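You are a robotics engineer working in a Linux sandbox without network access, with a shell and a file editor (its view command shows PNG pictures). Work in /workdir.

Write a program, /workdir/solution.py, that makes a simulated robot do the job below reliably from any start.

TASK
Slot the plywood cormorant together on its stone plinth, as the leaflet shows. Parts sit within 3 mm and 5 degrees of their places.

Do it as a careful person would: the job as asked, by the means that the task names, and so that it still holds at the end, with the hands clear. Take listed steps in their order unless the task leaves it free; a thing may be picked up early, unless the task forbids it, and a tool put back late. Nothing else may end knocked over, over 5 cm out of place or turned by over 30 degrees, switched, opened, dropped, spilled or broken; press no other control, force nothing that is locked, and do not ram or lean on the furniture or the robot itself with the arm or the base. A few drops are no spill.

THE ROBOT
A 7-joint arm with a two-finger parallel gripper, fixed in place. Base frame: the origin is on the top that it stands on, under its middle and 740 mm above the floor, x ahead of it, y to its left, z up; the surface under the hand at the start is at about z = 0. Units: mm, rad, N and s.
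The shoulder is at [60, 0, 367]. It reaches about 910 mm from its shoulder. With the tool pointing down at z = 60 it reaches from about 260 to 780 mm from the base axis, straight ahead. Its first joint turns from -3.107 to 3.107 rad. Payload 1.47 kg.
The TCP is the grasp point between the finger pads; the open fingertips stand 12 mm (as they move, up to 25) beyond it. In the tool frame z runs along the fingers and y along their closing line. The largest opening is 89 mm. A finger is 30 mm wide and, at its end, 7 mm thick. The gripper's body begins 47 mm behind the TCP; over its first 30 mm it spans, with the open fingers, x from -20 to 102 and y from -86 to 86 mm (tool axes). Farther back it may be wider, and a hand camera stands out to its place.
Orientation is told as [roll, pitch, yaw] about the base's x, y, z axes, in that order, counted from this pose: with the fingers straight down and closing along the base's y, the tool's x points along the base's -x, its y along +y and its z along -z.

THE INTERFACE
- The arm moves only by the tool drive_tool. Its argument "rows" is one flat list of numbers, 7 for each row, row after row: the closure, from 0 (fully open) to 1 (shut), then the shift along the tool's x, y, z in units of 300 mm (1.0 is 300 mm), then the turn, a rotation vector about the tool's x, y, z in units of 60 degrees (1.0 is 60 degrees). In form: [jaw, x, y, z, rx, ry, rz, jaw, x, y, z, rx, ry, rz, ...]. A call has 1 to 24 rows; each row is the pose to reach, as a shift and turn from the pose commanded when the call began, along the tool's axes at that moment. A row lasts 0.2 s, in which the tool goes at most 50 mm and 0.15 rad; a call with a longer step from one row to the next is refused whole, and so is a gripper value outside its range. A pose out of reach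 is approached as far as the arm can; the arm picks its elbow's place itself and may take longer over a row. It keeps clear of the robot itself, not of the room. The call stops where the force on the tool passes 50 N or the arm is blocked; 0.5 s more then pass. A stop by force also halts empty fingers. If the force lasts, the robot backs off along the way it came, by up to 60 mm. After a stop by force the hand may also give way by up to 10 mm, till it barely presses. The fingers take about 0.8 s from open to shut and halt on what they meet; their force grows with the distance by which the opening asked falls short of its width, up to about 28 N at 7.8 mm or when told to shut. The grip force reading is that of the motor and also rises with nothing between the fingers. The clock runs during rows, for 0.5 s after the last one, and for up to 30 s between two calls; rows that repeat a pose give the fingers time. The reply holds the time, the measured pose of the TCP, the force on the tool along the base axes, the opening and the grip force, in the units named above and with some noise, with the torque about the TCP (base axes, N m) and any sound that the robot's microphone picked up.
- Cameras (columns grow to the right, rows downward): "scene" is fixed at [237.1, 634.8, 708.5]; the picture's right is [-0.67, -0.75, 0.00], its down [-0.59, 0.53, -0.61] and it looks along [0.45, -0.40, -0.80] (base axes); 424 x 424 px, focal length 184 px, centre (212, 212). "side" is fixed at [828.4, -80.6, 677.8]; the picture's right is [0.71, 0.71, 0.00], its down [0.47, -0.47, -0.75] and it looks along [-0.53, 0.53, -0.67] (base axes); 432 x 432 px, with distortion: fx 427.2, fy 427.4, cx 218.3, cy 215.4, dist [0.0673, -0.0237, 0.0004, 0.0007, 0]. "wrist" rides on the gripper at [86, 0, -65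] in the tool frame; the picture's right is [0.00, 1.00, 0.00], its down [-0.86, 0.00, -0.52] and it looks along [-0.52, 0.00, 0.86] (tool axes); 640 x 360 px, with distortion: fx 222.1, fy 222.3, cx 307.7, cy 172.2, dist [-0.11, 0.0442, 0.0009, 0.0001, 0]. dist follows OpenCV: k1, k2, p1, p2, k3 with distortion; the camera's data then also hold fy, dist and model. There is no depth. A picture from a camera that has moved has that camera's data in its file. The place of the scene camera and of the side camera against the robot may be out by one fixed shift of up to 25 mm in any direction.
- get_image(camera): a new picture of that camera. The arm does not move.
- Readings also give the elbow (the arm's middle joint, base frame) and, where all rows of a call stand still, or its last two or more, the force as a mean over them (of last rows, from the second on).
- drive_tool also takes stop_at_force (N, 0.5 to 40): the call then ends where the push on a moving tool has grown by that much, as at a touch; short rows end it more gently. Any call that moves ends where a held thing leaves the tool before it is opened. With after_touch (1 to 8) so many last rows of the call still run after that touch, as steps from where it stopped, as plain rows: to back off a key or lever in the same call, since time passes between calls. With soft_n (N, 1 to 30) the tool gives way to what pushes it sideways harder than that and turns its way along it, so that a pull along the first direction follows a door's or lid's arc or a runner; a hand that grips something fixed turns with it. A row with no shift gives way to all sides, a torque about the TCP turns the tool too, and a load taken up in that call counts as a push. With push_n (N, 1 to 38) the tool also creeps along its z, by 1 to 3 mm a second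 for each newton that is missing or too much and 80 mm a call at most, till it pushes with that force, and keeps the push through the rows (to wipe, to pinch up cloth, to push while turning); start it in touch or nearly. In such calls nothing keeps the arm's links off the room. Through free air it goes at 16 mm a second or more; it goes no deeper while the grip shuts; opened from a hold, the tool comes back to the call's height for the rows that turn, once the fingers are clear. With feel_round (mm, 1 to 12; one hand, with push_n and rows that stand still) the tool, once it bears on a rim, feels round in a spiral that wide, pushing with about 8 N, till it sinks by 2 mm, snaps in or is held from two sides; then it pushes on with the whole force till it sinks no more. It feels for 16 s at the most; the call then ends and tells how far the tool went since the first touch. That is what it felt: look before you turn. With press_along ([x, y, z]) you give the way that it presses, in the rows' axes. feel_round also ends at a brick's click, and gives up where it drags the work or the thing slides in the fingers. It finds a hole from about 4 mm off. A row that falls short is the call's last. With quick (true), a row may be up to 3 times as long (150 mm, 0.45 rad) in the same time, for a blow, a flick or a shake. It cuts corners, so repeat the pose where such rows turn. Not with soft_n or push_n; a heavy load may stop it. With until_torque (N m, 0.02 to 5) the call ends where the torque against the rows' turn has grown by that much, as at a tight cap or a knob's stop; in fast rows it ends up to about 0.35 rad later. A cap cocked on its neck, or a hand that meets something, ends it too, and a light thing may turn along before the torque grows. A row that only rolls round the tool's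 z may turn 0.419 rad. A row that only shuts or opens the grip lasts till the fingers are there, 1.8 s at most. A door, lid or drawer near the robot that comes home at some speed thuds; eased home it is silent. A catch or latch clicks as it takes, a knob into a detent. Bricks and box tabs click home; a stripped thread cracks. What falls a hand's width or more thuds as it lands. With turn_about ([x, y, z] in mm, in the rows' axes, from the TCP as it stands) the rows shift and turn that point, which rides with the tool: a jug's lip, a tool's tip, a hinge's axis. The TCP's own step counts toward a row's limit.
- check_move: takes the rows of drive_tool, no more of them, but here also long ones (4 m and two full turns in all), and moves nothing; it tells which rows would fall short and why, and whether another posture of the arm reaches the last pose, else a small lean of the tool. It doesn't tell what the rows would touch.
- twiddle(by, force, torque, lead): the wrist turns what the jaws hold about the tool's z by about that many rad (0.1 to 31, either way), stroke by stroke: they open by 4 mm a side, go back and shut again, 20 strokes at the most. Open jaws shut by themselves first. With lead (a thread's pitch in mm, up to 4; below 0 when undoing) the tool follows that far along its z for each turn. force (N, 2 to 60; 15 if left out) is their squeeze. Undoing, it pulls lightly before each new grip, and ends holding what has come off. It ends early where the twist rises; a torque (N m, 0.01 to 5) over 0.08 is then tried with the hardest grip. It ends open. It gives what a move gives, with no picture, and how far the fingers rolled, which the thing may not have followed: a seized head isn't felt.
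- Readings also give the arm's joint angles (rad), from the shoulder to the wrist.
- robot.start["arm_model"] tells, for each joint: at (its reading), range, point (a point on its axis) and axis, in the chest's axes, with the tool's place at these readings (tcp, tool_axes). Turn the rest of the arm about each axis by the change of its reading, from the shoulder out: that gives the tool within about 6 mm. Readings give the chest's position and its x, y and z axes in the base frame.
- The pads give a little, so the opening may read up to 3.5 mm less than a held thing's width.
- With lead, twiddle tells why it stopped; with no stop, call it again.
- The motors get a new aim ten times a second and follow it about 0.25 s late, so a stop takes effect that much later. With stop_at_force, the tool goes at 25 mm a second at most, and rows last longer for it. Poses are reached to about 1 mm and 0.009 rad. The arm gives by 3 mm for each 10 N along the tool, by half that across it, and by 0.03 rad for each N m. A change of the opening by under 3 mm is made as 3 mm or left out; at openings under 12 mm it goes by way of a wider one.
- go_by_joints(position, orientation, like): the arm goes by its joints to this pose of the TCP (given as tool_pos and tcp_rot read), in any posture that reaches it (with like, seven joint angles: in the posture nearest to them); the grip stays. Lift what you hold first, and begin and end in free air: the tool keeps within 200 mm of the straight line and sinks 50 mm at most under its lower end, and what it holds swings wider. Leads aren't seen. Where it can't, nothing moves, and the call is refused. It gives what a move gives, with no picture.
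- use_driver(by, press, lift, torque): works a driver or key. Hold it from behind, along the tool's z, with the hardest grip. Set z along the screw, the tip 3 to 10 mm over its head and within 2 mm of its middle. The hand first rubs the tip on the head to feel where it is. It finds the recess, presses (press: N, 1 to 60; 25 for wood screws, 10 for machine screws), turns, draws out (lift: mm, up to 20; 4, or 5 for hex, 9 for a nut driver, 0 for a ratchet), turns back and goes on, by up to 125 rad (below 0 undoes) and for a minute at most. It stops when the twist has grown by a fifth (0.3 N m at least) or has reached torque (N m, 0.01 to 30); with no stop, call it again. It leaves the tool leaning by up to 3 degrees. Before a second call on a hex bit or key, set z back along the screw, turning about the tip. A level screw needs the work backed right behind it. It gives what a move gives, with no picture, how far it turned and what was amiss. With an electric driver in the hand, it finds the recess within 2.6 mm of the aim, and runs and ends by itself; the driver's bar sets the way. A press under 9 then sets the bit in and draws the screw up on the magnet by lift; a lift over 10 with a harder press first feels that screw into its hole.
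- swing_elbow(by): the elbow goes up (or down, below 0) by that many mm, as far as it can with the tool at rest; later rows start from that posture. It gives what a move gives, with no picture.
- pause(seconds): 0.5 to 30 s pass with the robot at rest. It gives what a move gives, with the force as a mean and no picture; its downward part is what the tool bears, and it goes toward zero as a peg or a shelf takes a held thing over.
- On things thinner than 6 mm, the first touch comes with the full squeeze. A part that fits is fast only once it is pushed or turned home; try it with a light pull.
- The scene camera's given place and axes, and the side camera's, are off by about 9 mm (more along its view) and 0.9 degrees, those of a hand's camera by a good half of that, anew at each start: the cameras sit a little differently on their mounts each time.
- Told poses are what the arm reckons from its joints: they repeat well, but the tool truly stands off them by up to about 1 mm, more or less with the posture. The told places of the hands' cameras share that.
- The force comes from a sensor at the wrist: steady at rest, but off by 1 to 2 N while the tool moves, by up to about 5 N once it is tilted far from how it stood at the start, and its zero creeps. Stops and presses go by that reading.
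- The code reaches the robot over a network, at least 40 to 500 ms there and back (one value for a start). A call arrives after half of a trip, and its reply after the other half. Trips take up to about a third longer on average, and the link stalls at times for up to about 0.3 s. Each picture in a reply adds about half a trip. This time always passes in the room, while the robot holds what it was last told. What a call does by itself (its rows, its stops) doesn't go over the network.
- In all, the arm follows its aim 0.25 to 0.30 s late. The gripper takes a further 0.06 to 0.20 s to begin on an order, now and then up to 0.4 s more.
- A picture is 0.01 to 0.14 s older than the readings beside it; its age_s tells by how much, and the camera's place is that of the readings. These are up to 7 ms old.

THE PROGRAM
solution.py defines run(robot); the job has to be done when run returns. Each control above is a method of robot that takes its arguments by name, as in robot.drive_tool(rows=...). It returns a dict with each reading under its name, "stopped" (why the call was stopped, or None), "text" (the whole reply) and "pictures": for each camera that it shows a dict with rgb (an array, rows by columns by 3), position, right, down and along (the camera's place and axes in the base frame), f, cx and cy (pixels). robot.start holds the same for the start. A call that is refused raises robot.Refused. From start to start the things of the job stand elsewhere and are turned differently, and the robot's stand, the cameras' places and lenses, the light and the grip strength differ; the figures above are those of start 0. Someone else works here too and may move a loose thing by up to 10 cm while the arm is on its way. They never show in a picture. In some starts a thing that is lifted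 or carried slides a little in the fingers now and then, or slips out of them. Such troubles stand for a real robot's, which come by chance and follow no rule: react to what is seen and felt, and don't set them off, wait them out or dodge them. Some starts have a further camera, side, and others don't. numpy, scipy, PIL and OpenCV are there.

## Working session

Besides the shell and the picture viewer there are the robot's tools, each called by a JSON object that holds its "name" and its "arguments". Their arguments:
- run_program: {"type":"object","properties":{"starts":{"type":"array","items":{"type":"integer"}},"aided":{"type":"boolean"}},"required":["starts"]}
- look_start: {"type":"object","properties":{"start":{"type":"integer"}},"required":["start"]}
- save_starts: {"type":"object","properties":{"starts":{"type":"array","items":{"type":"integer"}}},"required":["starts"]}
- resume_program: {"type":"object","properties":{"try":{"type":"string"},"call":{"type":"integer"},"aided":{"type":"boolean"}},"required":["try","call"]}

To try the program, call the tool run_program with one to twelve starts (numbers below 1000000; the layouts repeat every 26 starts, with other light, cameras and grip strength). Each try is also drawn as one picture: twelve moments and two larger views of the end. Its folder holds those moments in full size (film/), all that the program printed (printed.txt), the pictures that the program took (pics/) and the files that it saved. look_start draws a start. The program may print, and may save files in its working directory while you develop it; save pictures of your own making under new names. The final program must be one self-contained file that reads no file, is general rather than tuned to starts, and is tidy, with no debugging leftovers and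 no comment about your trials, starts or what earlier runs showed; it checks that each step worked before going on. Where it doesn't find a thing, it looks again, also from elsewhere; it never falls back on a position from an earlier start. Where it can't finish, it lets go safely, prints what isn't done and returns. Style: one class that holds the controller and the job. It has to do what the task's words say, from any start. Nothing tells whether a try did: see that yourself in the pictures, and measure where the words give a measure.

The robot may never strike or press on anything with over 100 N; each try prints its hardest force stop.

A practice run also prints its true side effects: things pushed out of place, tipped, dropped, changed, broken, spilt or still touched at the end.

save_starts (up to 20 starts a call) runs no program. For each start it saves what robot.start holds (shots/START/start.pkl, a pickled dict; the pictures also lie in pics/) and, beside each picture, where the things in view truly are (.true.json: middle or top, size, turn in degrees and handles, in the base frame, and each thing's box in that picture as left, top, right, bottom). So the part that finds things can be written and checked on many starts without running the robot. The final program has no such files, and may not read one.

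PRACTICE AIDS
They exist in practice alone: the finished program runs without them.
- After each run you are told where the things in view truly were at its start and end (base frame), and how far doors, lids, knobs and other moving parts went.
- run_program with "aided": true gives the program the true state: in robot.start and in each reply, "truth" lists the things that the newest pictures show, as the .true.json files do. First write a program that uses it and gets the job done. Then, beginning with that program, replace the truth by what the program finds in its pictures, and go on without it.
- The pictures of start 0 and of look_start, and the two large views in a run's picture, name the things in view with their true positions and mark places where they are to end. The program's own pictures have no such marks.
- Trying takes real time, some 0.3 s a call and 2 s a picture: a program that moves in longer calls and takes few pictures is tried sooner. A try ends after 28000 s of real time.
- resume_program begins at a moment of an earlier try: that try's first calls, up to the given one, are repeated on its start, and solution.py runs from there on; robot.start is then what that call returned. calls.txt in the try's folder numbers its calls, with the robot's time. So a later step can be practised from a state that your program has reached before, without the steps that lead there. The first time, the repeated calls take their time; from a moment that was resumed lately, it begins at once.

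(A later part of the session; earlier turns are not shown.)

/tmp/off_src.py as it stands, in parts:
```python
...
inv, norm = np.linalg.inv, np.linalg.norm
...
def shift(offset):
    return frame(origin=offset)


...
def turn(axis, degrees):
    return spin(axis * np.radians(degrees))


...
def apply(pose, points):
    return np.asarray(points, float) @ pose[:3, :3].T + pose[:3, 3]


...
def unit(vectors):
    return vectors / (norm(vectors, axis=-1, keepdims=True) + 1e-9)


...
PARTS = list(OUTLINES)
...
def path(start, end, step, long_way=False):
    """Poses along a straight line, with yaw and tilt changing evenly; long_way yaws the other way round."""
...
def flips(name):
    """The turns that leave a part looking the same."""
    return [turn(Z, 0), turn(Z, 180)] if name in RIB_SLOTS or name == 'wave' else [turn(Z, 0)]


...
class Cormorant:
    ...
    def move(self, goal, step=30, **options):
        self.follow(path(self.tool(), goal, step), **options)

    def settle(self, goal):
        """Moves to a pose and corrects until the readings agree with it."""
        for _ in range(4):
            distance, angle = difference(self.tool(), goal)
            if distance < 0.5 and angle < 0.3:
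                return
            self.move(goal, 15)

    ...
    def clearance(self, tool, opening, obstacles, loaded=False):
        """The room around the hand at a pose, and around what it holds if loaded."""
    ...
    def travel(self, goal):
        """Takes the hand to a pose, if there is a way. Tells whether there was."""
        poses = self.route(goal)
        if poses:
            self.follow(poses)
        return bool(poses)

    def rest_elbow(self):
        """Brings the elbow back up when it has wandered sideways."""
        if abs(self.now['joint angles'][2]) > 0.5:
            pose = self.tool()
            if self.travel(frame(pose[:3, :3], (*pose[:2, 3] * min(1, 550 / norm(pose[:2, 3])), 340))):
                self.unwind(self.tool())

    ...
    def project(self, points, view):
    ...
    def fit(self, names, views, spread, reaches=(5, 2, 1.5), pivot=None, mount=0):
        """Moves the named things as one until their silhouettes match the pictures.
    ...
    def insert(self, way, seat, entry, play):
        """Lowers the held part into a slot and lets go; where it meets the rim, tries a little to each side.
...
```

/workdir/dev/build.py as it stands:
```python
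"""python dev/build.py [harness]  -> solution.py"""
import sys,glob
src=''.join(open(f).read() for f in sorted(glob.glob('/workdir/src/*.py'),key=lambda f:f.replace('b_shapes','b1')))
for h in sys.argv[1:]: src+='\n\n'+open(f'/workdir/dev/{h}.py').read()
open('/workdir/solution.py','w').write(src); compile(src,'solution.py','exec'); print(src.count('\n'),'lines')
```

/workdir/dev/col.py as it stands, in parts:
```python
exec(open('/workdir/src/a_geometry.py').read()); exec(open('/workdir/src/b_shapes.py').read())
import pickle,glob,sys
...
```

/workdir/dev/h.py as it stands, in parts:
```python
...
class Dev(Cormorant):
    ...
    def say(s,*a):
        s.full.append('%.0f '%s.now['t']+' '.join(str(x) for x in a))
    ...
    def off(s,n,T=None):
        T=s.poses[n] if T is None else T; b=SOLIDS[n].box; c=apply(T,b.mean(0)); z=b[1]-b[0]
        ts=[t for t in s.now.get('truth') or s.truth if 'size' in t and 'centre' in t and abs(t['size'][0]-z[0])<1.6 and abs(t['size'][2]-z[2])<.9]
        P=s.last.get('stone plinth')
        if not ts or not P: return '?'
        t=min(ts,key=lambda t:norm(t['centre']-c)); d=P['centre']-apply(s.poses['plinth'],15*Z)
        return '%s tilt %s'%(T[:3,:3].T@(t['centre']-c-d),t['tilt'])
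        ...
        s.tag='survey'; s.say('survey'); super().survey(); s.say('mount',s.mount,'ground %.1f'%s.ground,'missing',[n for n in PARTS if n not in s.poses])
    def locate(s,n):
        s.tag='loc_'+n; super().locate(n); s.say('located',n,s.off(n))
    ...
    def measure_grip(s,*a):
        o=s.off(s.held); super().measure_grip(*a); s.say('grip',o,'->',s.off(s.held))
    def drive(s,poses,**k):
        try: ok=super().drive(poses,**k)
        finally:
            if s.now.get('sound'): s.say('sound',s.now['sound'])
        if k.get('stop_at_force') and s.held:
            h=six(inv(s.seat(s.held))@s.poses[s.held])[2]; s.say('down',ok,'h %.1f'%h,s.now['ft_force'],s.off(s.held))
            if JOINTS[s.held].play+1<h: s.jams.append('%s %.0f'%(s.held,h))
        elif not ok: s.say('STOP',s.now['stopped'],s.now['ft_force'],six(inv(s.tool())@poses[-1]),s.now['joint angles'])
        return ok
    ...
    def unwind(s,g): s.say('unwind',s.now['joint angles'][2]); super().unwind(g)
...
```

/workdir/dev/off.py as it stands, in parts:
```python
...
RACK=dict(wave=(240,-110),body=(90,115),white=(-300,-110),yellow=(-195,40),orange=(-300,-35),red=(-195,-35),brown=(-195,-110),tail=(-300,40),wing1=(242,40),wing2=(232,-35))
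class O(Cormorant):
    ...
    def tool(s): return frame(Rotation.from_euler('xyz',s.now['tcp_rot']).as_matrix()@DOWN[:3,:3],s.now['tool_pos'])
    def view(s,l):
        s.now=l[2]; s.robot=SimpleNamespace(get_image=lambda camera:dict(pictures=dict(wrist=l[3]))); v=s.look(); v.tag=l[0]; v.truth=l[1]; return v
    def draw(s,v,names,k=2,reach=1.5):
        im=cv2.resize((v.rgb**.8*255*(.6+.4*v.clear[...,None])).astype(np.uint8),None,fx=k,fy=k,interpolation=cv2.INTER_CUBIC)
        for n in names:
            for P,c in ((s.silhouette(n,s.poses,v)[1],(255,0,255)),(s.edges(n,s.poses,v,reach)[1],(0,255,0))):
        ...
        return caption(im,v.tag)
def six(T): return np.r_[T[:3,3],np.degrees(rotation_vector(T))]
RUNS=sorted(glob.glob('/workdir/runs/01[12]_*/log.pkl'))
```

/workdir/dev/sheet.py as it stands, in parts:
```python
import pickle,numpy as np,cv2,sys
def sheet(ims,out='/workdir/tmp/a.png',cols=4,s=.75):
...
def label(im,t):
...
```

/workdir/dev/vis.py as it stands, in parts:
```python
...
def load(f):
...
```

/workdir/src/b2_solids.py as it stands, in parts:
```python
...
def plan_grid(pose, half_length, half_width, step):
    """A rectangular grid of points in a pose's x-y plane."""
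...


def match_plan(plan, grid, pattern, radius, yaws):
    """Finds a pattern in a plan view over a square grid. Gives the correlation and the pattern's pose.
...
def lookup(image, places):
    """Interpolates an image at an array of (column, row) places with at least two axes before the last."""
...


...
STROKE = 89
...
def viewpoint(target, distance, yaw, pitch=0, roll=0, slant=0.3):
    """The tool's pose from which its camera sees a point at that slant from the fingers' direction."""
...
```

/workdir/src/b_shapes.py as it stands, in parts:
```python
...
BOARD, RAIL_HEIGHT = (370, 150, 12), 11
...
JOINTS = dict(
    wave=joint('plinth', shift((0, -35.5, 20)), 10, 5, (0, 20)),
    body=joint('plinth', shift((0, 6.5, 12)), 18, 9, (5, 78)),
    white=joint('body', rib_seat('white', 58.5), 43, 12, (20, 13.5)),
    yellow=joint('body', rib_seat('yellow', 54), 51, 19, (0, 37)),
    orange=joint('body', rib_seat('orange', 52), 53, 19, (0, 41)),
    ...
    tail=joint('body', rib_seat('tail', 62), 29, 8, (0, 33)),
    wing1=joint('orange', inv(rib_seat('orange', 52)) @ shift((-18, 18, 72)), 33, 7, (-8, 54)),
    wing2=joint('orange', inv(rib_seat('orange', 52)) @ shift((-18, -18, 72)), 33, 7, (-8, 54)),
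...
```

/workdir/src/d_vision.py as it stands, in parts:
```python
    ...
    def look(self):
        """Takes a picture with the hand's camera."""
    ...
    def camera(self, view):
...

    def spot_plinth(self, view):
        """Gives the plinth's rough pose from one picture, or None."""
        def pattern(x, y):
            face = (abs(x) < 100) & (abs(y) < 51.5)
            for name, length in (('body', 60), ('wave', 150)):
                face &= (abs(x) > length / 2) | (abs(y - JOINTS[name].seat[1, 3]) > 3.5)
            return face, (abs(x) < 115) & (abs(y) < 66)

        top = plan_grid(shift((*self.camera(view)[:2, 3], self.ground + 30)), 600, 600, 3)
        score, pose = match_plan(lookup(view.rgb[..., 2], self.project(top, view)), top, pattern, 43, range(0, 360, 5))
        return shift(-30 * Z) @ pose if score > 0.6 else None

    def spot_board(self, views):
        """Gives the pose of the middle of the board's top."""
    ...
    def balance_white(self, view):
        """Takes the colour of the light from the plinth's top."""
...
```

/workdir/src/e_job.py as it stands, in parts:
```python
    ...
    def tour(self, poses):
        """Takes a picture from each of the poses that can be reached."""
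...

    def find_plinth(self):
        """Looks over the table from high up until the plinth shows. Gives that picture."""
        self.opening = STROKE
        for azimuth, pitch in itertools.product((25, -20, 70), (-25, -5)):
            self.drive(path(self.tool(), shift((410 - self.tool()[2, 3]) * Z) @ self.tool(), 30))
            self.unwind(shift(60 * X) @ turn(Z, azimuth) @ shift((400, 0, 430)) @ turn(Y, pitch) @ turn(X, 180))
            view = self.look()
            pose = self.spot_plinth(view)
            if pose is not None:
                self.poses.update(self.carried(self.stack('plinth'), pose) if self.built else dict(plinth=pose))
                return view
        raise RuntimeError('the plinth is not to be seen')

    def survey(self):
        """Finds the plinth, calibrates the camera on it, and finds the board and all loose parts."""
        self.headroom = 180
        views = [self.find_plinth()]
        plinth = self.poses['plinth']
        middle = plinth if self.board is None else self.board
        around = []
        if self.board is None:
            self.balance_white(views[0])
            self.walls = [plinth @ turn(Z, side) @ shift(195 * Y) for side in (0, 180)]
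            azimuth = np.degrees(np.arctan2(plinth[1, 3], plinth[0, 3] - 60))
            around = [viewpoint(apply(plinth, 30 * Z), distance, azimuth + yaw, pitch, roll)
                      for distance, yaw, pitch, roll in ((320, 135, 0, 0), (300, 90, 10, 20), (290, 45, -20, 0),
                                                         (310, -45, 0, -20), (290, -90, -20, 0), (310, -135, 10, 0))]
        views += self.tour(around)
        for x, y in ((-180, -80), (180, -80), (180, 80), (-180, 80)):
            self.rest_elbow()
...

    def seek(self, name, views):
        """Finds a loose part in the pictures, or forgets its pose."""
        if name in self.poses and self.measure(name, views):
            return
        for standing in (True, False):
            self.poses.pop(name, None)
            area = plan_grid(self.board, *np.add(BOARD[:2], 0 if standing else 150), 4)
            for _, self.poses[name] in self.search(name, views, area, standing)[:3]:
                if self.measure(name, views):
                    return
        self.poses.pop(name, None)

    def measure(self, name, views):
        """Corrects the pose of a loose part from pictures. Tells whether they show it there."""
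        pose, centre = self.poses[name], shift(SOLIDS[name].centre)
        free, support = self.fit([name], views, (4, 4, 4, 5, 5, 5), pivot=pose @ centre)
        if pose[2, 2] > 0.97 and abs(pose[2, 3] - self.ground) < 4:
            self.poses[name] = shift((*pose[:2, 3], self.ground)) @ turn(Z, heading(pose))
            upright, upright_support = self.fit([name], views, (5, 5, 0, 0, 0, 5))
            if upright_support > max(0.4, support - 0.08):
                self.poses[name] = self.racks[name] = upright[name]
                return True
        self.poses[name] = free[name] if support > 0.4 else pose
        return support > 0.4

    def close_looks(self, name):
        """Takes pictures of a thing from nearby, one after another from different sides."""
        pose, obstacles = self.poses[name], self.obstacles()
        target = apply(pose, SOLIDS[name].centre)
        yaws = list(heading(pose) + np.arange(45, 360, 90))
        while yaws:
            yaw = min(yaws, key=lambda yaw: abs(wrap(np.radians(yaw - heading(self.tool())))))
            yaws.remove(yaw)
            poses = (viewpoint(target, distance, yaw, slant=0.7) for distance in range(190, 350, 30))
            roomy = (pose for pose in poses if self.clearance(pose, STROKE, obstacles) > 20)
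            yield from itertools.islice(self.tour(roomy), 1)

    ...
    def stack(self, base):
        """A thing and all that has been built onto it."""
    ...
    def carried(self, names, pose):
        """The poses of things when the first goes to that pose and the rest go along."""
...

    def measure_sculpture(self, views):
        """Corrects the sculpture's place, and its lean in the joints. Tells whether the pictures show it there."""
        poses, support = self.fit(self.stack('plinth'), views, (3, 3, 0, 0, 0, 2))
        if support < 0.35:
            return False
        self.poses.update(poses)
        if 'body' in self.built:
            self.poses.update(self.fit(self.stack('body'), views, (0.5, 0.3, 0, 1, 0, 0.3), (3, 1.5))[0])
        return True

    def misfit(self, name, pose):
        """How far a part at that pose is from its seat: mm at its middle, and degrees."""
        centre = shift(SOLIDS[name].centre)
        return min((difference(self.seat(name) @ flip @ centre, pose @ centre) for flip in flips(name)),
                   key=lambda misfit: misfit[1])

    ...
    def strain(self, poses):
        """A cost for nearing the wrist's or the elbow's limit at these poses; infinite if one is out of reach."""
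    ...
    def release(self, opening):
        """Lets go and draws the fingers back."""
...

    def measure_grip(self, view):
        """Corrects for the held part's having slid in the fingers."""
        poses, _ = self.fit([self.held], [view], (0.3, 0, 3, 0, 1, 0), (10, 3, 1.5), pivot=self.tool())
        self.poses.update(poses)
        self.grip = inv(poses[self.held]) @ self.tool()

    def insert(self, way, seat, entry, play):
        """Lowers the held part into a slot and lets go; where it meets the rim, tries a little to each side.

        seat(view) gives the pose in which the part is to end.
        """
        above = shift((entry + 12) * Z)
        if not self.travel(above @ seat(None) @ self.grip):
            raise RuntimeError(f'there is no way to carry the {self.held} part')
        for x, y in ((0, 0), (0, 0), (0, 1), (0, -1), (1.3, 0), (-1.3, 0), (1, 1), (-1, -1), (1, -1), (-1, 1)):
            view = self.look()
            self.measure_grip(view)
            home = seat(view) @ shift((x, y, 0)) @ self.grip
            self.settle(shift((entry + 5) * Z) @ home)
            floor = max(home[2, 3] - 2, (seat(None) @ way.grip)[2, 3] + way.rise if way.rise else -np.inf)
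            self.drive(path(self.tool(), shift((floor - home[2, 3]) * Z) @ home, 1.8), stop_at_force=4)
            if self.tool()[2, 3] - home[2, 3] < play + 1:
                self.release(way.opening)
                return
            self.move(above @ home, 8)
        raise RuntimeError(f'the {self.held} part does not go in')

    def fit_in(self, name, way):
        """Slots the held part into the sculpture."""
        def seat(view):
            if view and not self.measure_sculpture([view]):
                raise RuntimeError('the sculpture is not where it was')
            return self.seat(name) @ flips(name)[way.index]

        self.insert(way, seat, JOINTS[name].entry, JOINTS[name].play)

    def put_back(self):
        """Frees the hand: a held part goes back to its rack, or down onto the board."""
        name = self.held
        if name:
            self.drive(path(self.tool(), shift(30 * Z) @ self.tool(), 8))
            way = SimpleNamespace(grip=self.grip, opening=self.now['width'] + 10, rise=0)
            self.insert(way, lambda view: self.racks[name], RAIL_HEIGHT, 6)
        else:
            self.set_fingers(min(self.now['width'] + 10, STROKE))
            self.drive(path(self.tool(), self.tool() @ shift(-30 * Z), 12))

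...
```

View /workdir/tmp/a.png

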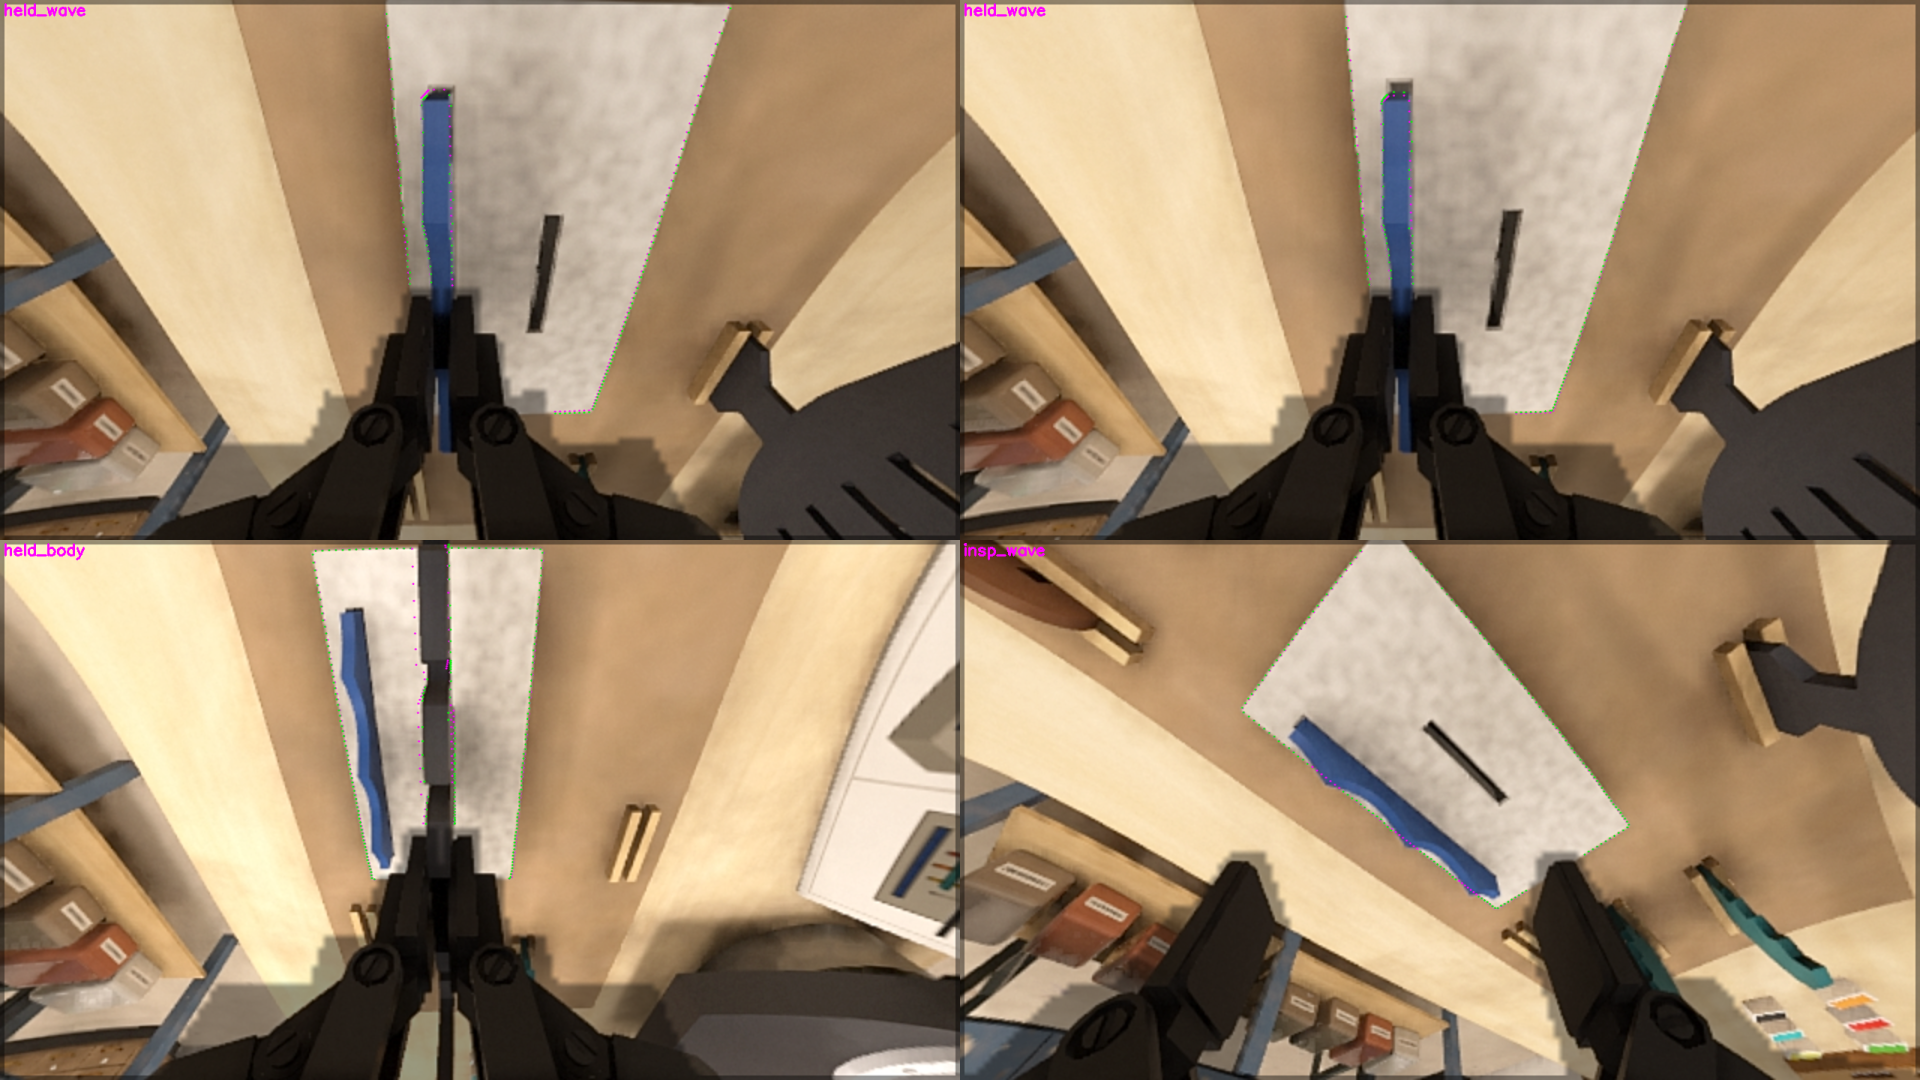

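```bash
cd /workdir/dev && cat > t8.py <<'E'
from off import *
cal=pickle.load(open('cal.pkl','rb')); gold={}
def err(s,v,m,g):
    s.now=v.now; out=[]
    for p in ((0,0,40),(-40,0,110)):
        p=apply(s.tool(),p); s.mount=m; a=s.project(p,v); s.mount=g; b=s.project(p,v); out+=list((a-b)*norm(p-v.told[:3,3])/222)
    return np.array(out)
for f in RUNS:
    L=pickle.load(open(f,'rb')); s=O(); m0,s.white,P=cal[f]; s.mount=m0.copy(); s.ground=P[2,3]; s.poses['plinth']=P; B=P@shift([0,36.5,0])
    for n in PARTS: s.poses[n]=B@shift([*RACK[n],0])
    views=[s.view(l) for l in L[1:]]
    for v,l in zip(views,L[1:]): v.now=l[2]
    c=[v for v in views if v.tag[:3] in('cal','kit','ove')]; keep=dict(s.poses)
    p,sup=s.fit(['plinth']+PARTS,views,[3,3,3,.2,.2,1],(3,1.5,1.5),mount=np.array([6,6,6,1,1,1])); g=s.mount.copy(); gold[f]=(g,s.white,p['plinth'])
    print(f[18:26],'gold',six(inv(P)@p['plinth']),g-m0,'%.2f'%sup,'err',err(s,views[0],m0,g))
    # parts free, then all as one
    s.mount=m0.copy()
    for it in range(2):
        for n in PARTS: s.poses.update(s.fit([n],c,[5,5,0,0,0,5],(3,1.5))[0])
        p,sup=s.fit(['plinth']+PARTS,c,[3,3,3,0,0,1],(1.5,1.5),mount=np.array([6,6,6,1,1,1])); s.poses.update(p); m=s.mount.copy()
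    print('          C',six(inv(gold[f][2])@p['plinth']),m-g,'err',err(s,views[0],m,g))
pickle.dump(gold,open('gold.pkl','wb'))
E
python t8.py
```

```text
start3/l gold [-0.03 -0.06 -0.05  0.04  0.04  0.08] [-0.72  0.12 -0.11  0.    0.12  0.01] 0.70 err [-0.45  0.13 -0.27  0.12]
          C [ 0.02  0.06 -0.07 -0.04 -0.04 -0.1 ] [ 0.7  -0.01  0.12 -0.   -0.12  0.02] err [-0.43  0.02 -0.26  0.02]
start8/l gold [ 0.16 -0.02 -0.   -0.01 -0.    0.11] [ 0.25  0.15  0.18  0.03 -0.02 -0.07] 0.77 err [0.25 0.06 0.22 0.04]
          C [-0.14  0.03  0.    0.01  0.   -0.09] [-0.02 -0.15 -0.09 -0.03 -0.01  0.03] err [0.06 0.05 0.07 0.01]
start0/l gold [0.17 0.   0.12 0.03 0.06 0.17] [ 0.17  0.08  0.31  0.01  0.   -0.08] 0.74 err [ 0.2  -0.01  0.2  -0.  ]
          C [-0.18  0.01 -0.14 -0.03 -0.06 -0.14] [ 0.21 -0.52 -0.17 -0.09 -0.04  0.03] err [-0.11  0.29 -0.05  0.18]
start11/ gold [ 0.15  0.03 -0.37  0.05 -0.    0.  ] [-0.17 -0.6   0.66 -0.05  0.02 -0.  ] 0.76 err [-0.14 -0.63 -0.1  -0.5 ]
          C [-0.16 -0.04  0.16 -0.05  0.   -0.03] [ 0.37  0.25 -0.26  0.02 -0.06  0.01] err [-0.25 -0.26 -0.17 -0.2 ]
start15/ gold [-0.1   0.03 -0.13 -0.04 -0.07  0.01] [-0.39 -0.3   0.5  -0.04  0.07 -0.02] 0.79 err [-0.25 -0.29 -0.14 -0.19]
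          C [ 0.09 -0.04  0.07  0.04  0.07  0.02] [ 0.35  0.09 -0.33  0.   -0.05 -0.01] err [-0.26 -0.14 -0.18 -0.11]
start17/ gold [ 0.19 -0.08 -0.1   0.26  0.04  0.14] [-0.04  0.47  0.39  0.11  0.02 -0.05] 0.78 err [0.01 0.2  0.04 0.05]
          C [-0.24  0.07  0.07 -0.26 -0.04 -0.15] [ 0.33 -0.38 -0.13 -0.07 -0.06  0.05] err [-0.21  0.22 -0.12  0.12]
start21/ gold [-0.12 -0.07  0.03  0.04 -0.08  0.06] [-0.5  -0.83  0.13 -0.14  0.07  0.02] 0.77 err [-0.38 -0.56 -0.27 -0.33]
          C [ 0.12  0.1   0.02 -0.04  0.08 -0.08] [ 0.49  0.03 -0.01  0.01 -0.07  0.01] err [-0.35 -0.01 -0.24 -0.  ]
start5/l gold [ 0.1  -0.08  0.12 -0.05  0.03  0.09] [-0.24 -0.08  0.06 -0.02  0.05 -0.03] 0.80 err [-0.13 -0.03 -0.06  0.  ]
          C [-0.14  0.09 -0.25  0.05 -0.03 -0.06] [ 0.35 -0.31  0.16 -0.04 -0.05  0.01] err [-0.25  0.25 -0.18  0.17]
start6/l gold [ 0.14 -0.05  0.19  0.13  0.05  0.11] [ 0.06  0.31 -0.12  0.02 -0.01 -0.03] 0.78 err [0.06 0.28 0.05 0.25]
          C [-0.12  0.05 -0.14 -0.13 -0.05 -0.14] [ 0.23 -0.45  0.06 -0.07 -0.04  0.04] err [-0.12  0.31 -0.06  0.2 ]
start9/l gold [ 0.07  0.03 -0.01 -0.15  0.01 -0.06] [ 0.08 -1.02  0.01 -0.19 -0.05  0.13] 0.75 err [-0.07 -0.56 -0.13 -0.3 ]
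          C [-0.1  -0.02 -0.23  0.15 -0.   -0.05] [ 0.1   0.11  0.19  0.03 -0.01 -0.03] err [-0.09 -0.   -0.08  0.03]
```

```bash
cd /workdir && python - <<'E'
import sys; sys.path.insert(0,'/workdir/dev')
from off import *
L=pickle.load(open('/workdir/runs/013_start1/log.pkl','rb')); ims=[]
for i in (23,24,25,26,27,0):
    s=O(); s.__dict__.update(L[22][4]); v=s.view(L[i]); ims.append(s.draw(v,['plinth'],k=1))
sheet(ims,cols=3,s=1)
E
```

```text
(no output)
```

View /workdir/tmp/a.png

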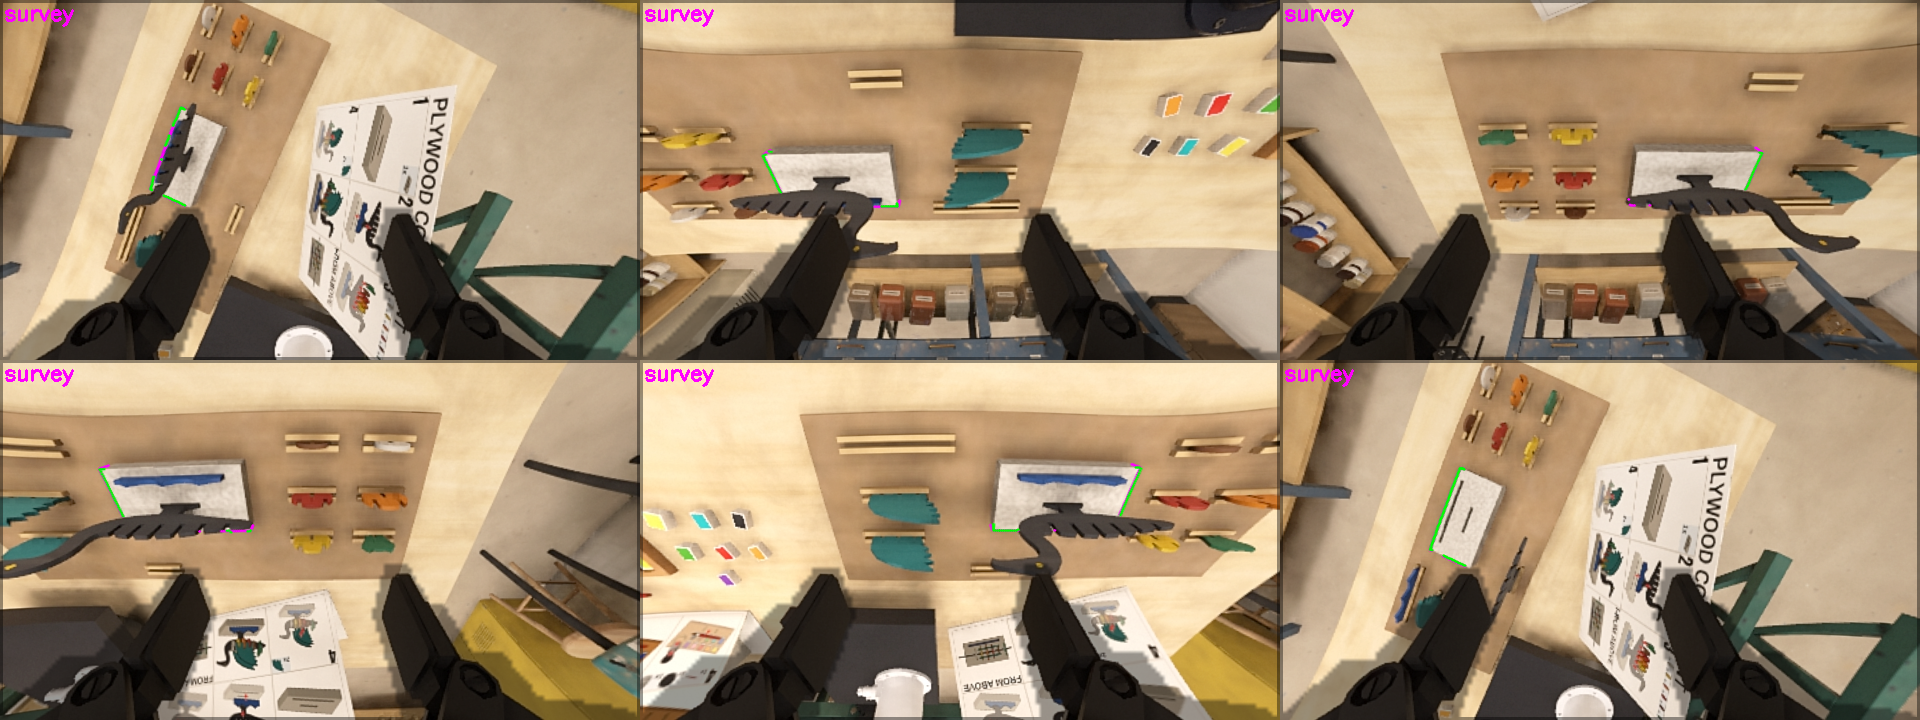

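```bash
cd /workdir && python - <<'E'
p='src/d_vision.py'; s=open(p).read()
s=s.replace('''    def spot_plinth(self, view):
        """Gives the plinth's rough pose from one picture, or None."""''','''    def spot_plinth(self, views, middle):
        """Seeks the plinth's pale top about a place. Gives how well it matched, and the plinth's rough pose."""''')
s=s.replace('''        top = plan_grid(shift((*self.camera(view)[:2, 3], self.ground + 30)), 600, 600, 3)
        score, pose = match_plan(lookup(view.rgb[..., 2], self.project(top, view)), top, pattern, 43, range(0, 360, 5))
        return shift(-30 * Z) @ pose if score > 0.6 else None''','''        top = plan_grid(shift((*middle[:2], self.ground + 30)), 600, 600, 3)
        plan = np.median([lookup(view.rgb[..., 2], self.project(top, view)) for view in views], axis=0)
        score, pose = match_plan(plan, top, pattern, 43, range(0, 360, 5))
        return score, shift(-30 * Z) @ pose''')
open(p,'w').write(s)

p='src/b_shapes.py'; s=open(p).read()
s=s.replace("10, 5, (0, 20)","10, 5.5, (0, 20)").replace("33, 7, (-8","33, 7.5, (-8").replace("18, 9, (5","18, 8.5, (5")
open(p,'w').write(s)

p='src/b2_solids.py'; s=open(p).read()
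s+='''

def leaned_out(pose, target, degrees):
    """A pose swung about a point so that the wrist comes nearer to the robot."""
    return shift(target) @ turn(unit(np.cross(target, Z)), degrees) @ shift(-target) @ pose
'''
open(p,'w').write(s)

p='src/e_job.py'; s=open(p).read()
a=s.index("    def find_plinth(self):"); b=s.index("    def seek(self")
s=s[:a]+'''    def overview(self):
        """Looks over the table from high up until the plinth shows. Gives that picture."""
        self.opening = STROKE
        for azimuth, pitch in itertools.product((25, -20, 70), (-25, -5)):
            self.drive(path(self.tool(), shift((410 - self.tool()[2, 3]) * Z) @ self.tool(), 30))
            self.unwind(shift(60 * X) @ turn(Z, azimuth) @ shift((400, 0, 430)) @ turn(Y, pitch) @ turn(X, 180))
            view = self.look()
            score, pose = self.spot_plinth([view], self.camera(view)[:3, 3])
            if score > 0.6:
                self.poses['plinth'] = pose
                return view
        raise RuntimeError('the plinth is not to be seen')

    def sweep(self, middle):
        """Pictures of the board from above its four quarters, from slightly different places each time."""
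        views = []
        for x, y in np.array(((-180, -80), (180, -80), (180, 80), (-180, 80))) + self.random.uniform(-20, 20, (4, 2)):
            self.rest_elbow()
            over = [middle @ shift((x * inset, y, 260)) @ turn(Z, yaw * np.sign(y)) @ turn(X, 180)
                    for inset in (1, 0.5) for yaw in (90, -90)]
            views += itertools.islice(self.tour(over), 1)
        return views

    def explore(self):
        """Finds the plinth, calibrates the hand's camera on it, and finds the board, the parts and their racks."""
        views = [self.overview()]
        self.balance_white(views[0])
        plinth = self.poses['plinth']
        self.walls = [plinth @ turn(Z, side) @ shift(195 * Y) for side in (0, 180)]
        azimuth = np.degrees(np.arctan2(plinth[1, 3], plinth[0, 3] - 60))
        views += self.tour(viewpoint(apply(plinth, 30 * Z), distance, azimuth + yaw, pitch, roll)
                           for distance, yaw, pitch, roll in ((320, 135, 0, 0), (300, 90, 10, 20), (290, 45, -20, 0),
                                                              (310, -45, 0, -20), (290, -90, -20, 0),
                                                              (310, -135, 10, 0)))
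        views += self.sweep(plinth)
        poses, support = self.fit(['plinth'], views, (10, 10, 3, 0, 0, 5), (10, 6, 3, 1.5), mount=(6, 6, 6, 1, 1, 1))
        if support < 0.75:
            raise RuntimeError('the plinth could not be measured')
        self.poses.update(poses)
        self.ground, board = poses['plinth'][2, 3], self.spot_board(views)
        for name in PARTS:
            self.seek(name, views, board)
        if 'body' not in self.poses:
            raise RuntimeError('the body was not found')
        behind = apply(inv(board), self.poses['body'][:3, 3])[1] > 0
        self.walls = [board @ turn(Z, 0 if behind else 180) @ shift((BOARD[1] + 10) * Y)]
        self.board, self.headroom = board, 0

    def survey(self):
        """Finds the sculpture and all loose parts anew."""
        self.headroom = 190
        views = self.sweep(self.board)
        known, (_, spotted) = self.poses['plinth'], self.spot_plinth(views, self.board[:3, 3])
        for pose in (known, spotted, spotted @ turn(Z, 180)):
            self.poses.update(self.carried(self.stack('plinth'), pose))
            if self.measure_sculpture(views, (12, 6, 3, 1.5)):
                break
        else:
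            raise RuntimeError('the sculpture was not found')
        for name in PARTS:
            if name not in self.built:
                self.seek(name, views, self.board)
        self.headroom = 0

'''+s[b:]
s=s.replace("def seek(self, name, views):","def seek(self, name, views, board):").replace("plan_grid(self.board, *np.add","plan_grid(board, *np.add")
s=s.replace("""            upright, upright_support = self.fit([name], views, (5, 5, 0, 0, 0, 5))
            if upright_support > max(0.4, support - 0.08):
                self.poses[name] = self.racks[name] = upright[name]
""","""            upright, upright_support = self.fit([name], views, (5, 5, 0.5, 0, 0, 5))
            if upright_support > max(0.4, support - 0.08):
                self.poses[name] = self.racks[name] = shift((self.ground - upright[name][2, 3]) * Z) @ upright[name]
""")
s=s.replace("""            poses = (viewpoint(target, distance, yaw, slant=0.7) for distance in range(190, 350, 30))
            roomy = (pose for pose in poses if self.clearance(pose, STROKE, obstacles) > 20)
""","""            poses = (leaned_out(viewpoint(target, distance, yaw, slant=0.6), target, lean)
                     for lean in (0, 15, 30) for distance in range(190, 300, 25))
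            roomy = (pose for pose in poses if self.clearance(pose, STROKE, obstacles) > 20 and self.strain([pose]) < 3)
""")
a=s.index("    def measure_sculpture(self"); b=s.index("    def misfit(self")
s=s[:a]+'''    def measure_sculpture(self, views, reaches=(5, 2, 1.5)):
        """Corrects the sculpture's place, and its lean in the joints. Tells whether the pictures show it there."""
        poses, support = self.fit(self.stack('plinth'), views, (5, 5, 1, 0, 0, 3), reaches)
        if support < 0.5:
            return False
        self.poses.update(poses)
        if 'body' in self.built:
            self.poses.update(self.fit(self.stack('body'), views, (0.5, 0.3, 0.5, 1, 0, 0.3), (3, 1.5))[0])
        for base in ('plinth', 'body')[:1 + ('body' in self.built)]:
            height = self.ground if base == 'plinth' else self.seat(base)[2, 3]
            level = shift((height - self.poses[base][2, 3]) * Z)
            self.poses.update(self.carried(self.stack(base), level @ self.poses[base]))
        return True

'''+s[b:]
a=s.index("    def measure_grip(self"); b=s.index("    def put_back(self")
s=s[:a]+'''    def measure_grip(self, view):
        """Gives the held part's pose as seen, and how far it has surely slid down in the fingers."""
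        name, tool = self.held, self.tool()
        poses, _ = self.fit([name], [view], (0, 0.5, 3, 0, 3 * (name == 'white'), 0.2), (8, 3, 1.5), pivot=tool)
        slide = (self.poses[name] - poses[name])[2, 3]
        return poses[name], max(0, slide - 2)

    def insert(self, way, seat, entry, play):
        """Lowers the held part into a slot and lets go; where it meets the rim, tries a little to each side.

        seat(view) gives the pose in which the part is to end.
        """
        above = shift((entry + 12) * Z)
        if not self.travel(above @ seat(None) @ self.grip):
            raise RuntimeError(f'there is no way to carry the {self.held} part')
        for x, y in ((0, 0), (0, 0), (1.3, 0), (-1.3, 0), (0, 1), (0, -1), (1, 1), (-1, -1), (1, -1), (-1, 1)):
            view = self.look()
            _, slide = self.measure_grip(view)
            home = seat(view) @ shift((x, y, 0)) @ self.grip
            self.settle(shift((entry + slide + 6) * Z) @ home)
            self.drive(path(self.tool(), shift((way.rise or -2) * Z) @ home, 1.8), stop_at_force=4)
            if self.tool()[2, 3] - home[2, 3] - slide < max(play, way.rise + 1):
                self.release(way.opening)
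                return
            self.move(above @ home, 8)
        raise RuntimeError(f'the {self.held} part does not go in')

    def fit_in(self, name, way):
        """Slots the held part into the sculpture."""
        def seat(view):
            if view:
                _, support = self.fit(self.stack('plinth'), [view], (2, 2, 0, 0, 0, 1))
                if support < 0.4:
                    raise RuntimeError('the sculpture is not where it was')
                base = JOINTS[name].base
                names = ['orange', 'yellow', 'red'] if base == 'orange' else self.stack(base)
                self.poses.update(self.fit(names, [view], (0, 2, 0, 0, 0, 0.5 * (base == 'plinth')),
                                           pivot=self.seat(name))[0])
            return self.seat(name) @ flips(name)[way.index]

        self.insert(way, seat, JOINTS[name].entry, JOINTS[name].play)

'''+s[b:]
s=s.replace("""                if self.board is None:
                    self.survey()""","""                if self.board is None:
                    self.explore()""")
open(p,'w').write(s)
p='dev/h.py'; s=open(p).read()
s=s.replace("""    def locate(s,n):""","""    def explore(s):
        s.tag='explore'; super().explore(); s.say('mount',s.mount,'ground %.1f'%s.ground,'missing',[n for n in PARTS if n not in s.poses])
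    def locate(s,n):""")
s=s.replace("o=s.off(s.held); super().measure_grip(*a); s.say('grip',o,'->',s.off(s.held))","r=super().measure_grip(*a); s.say('grip',s.off(s.held),'->',s.off(s.held,r[0]),'slide %.1f'%r[1]); return r")
s=s.replace("if JOINTS[s.held].play+1<h:","if not ok and JOINTS[s.held].play<h:")
open(p,'w').write(s)
E
python dev/build.py h
```

```text
1070 lines
```

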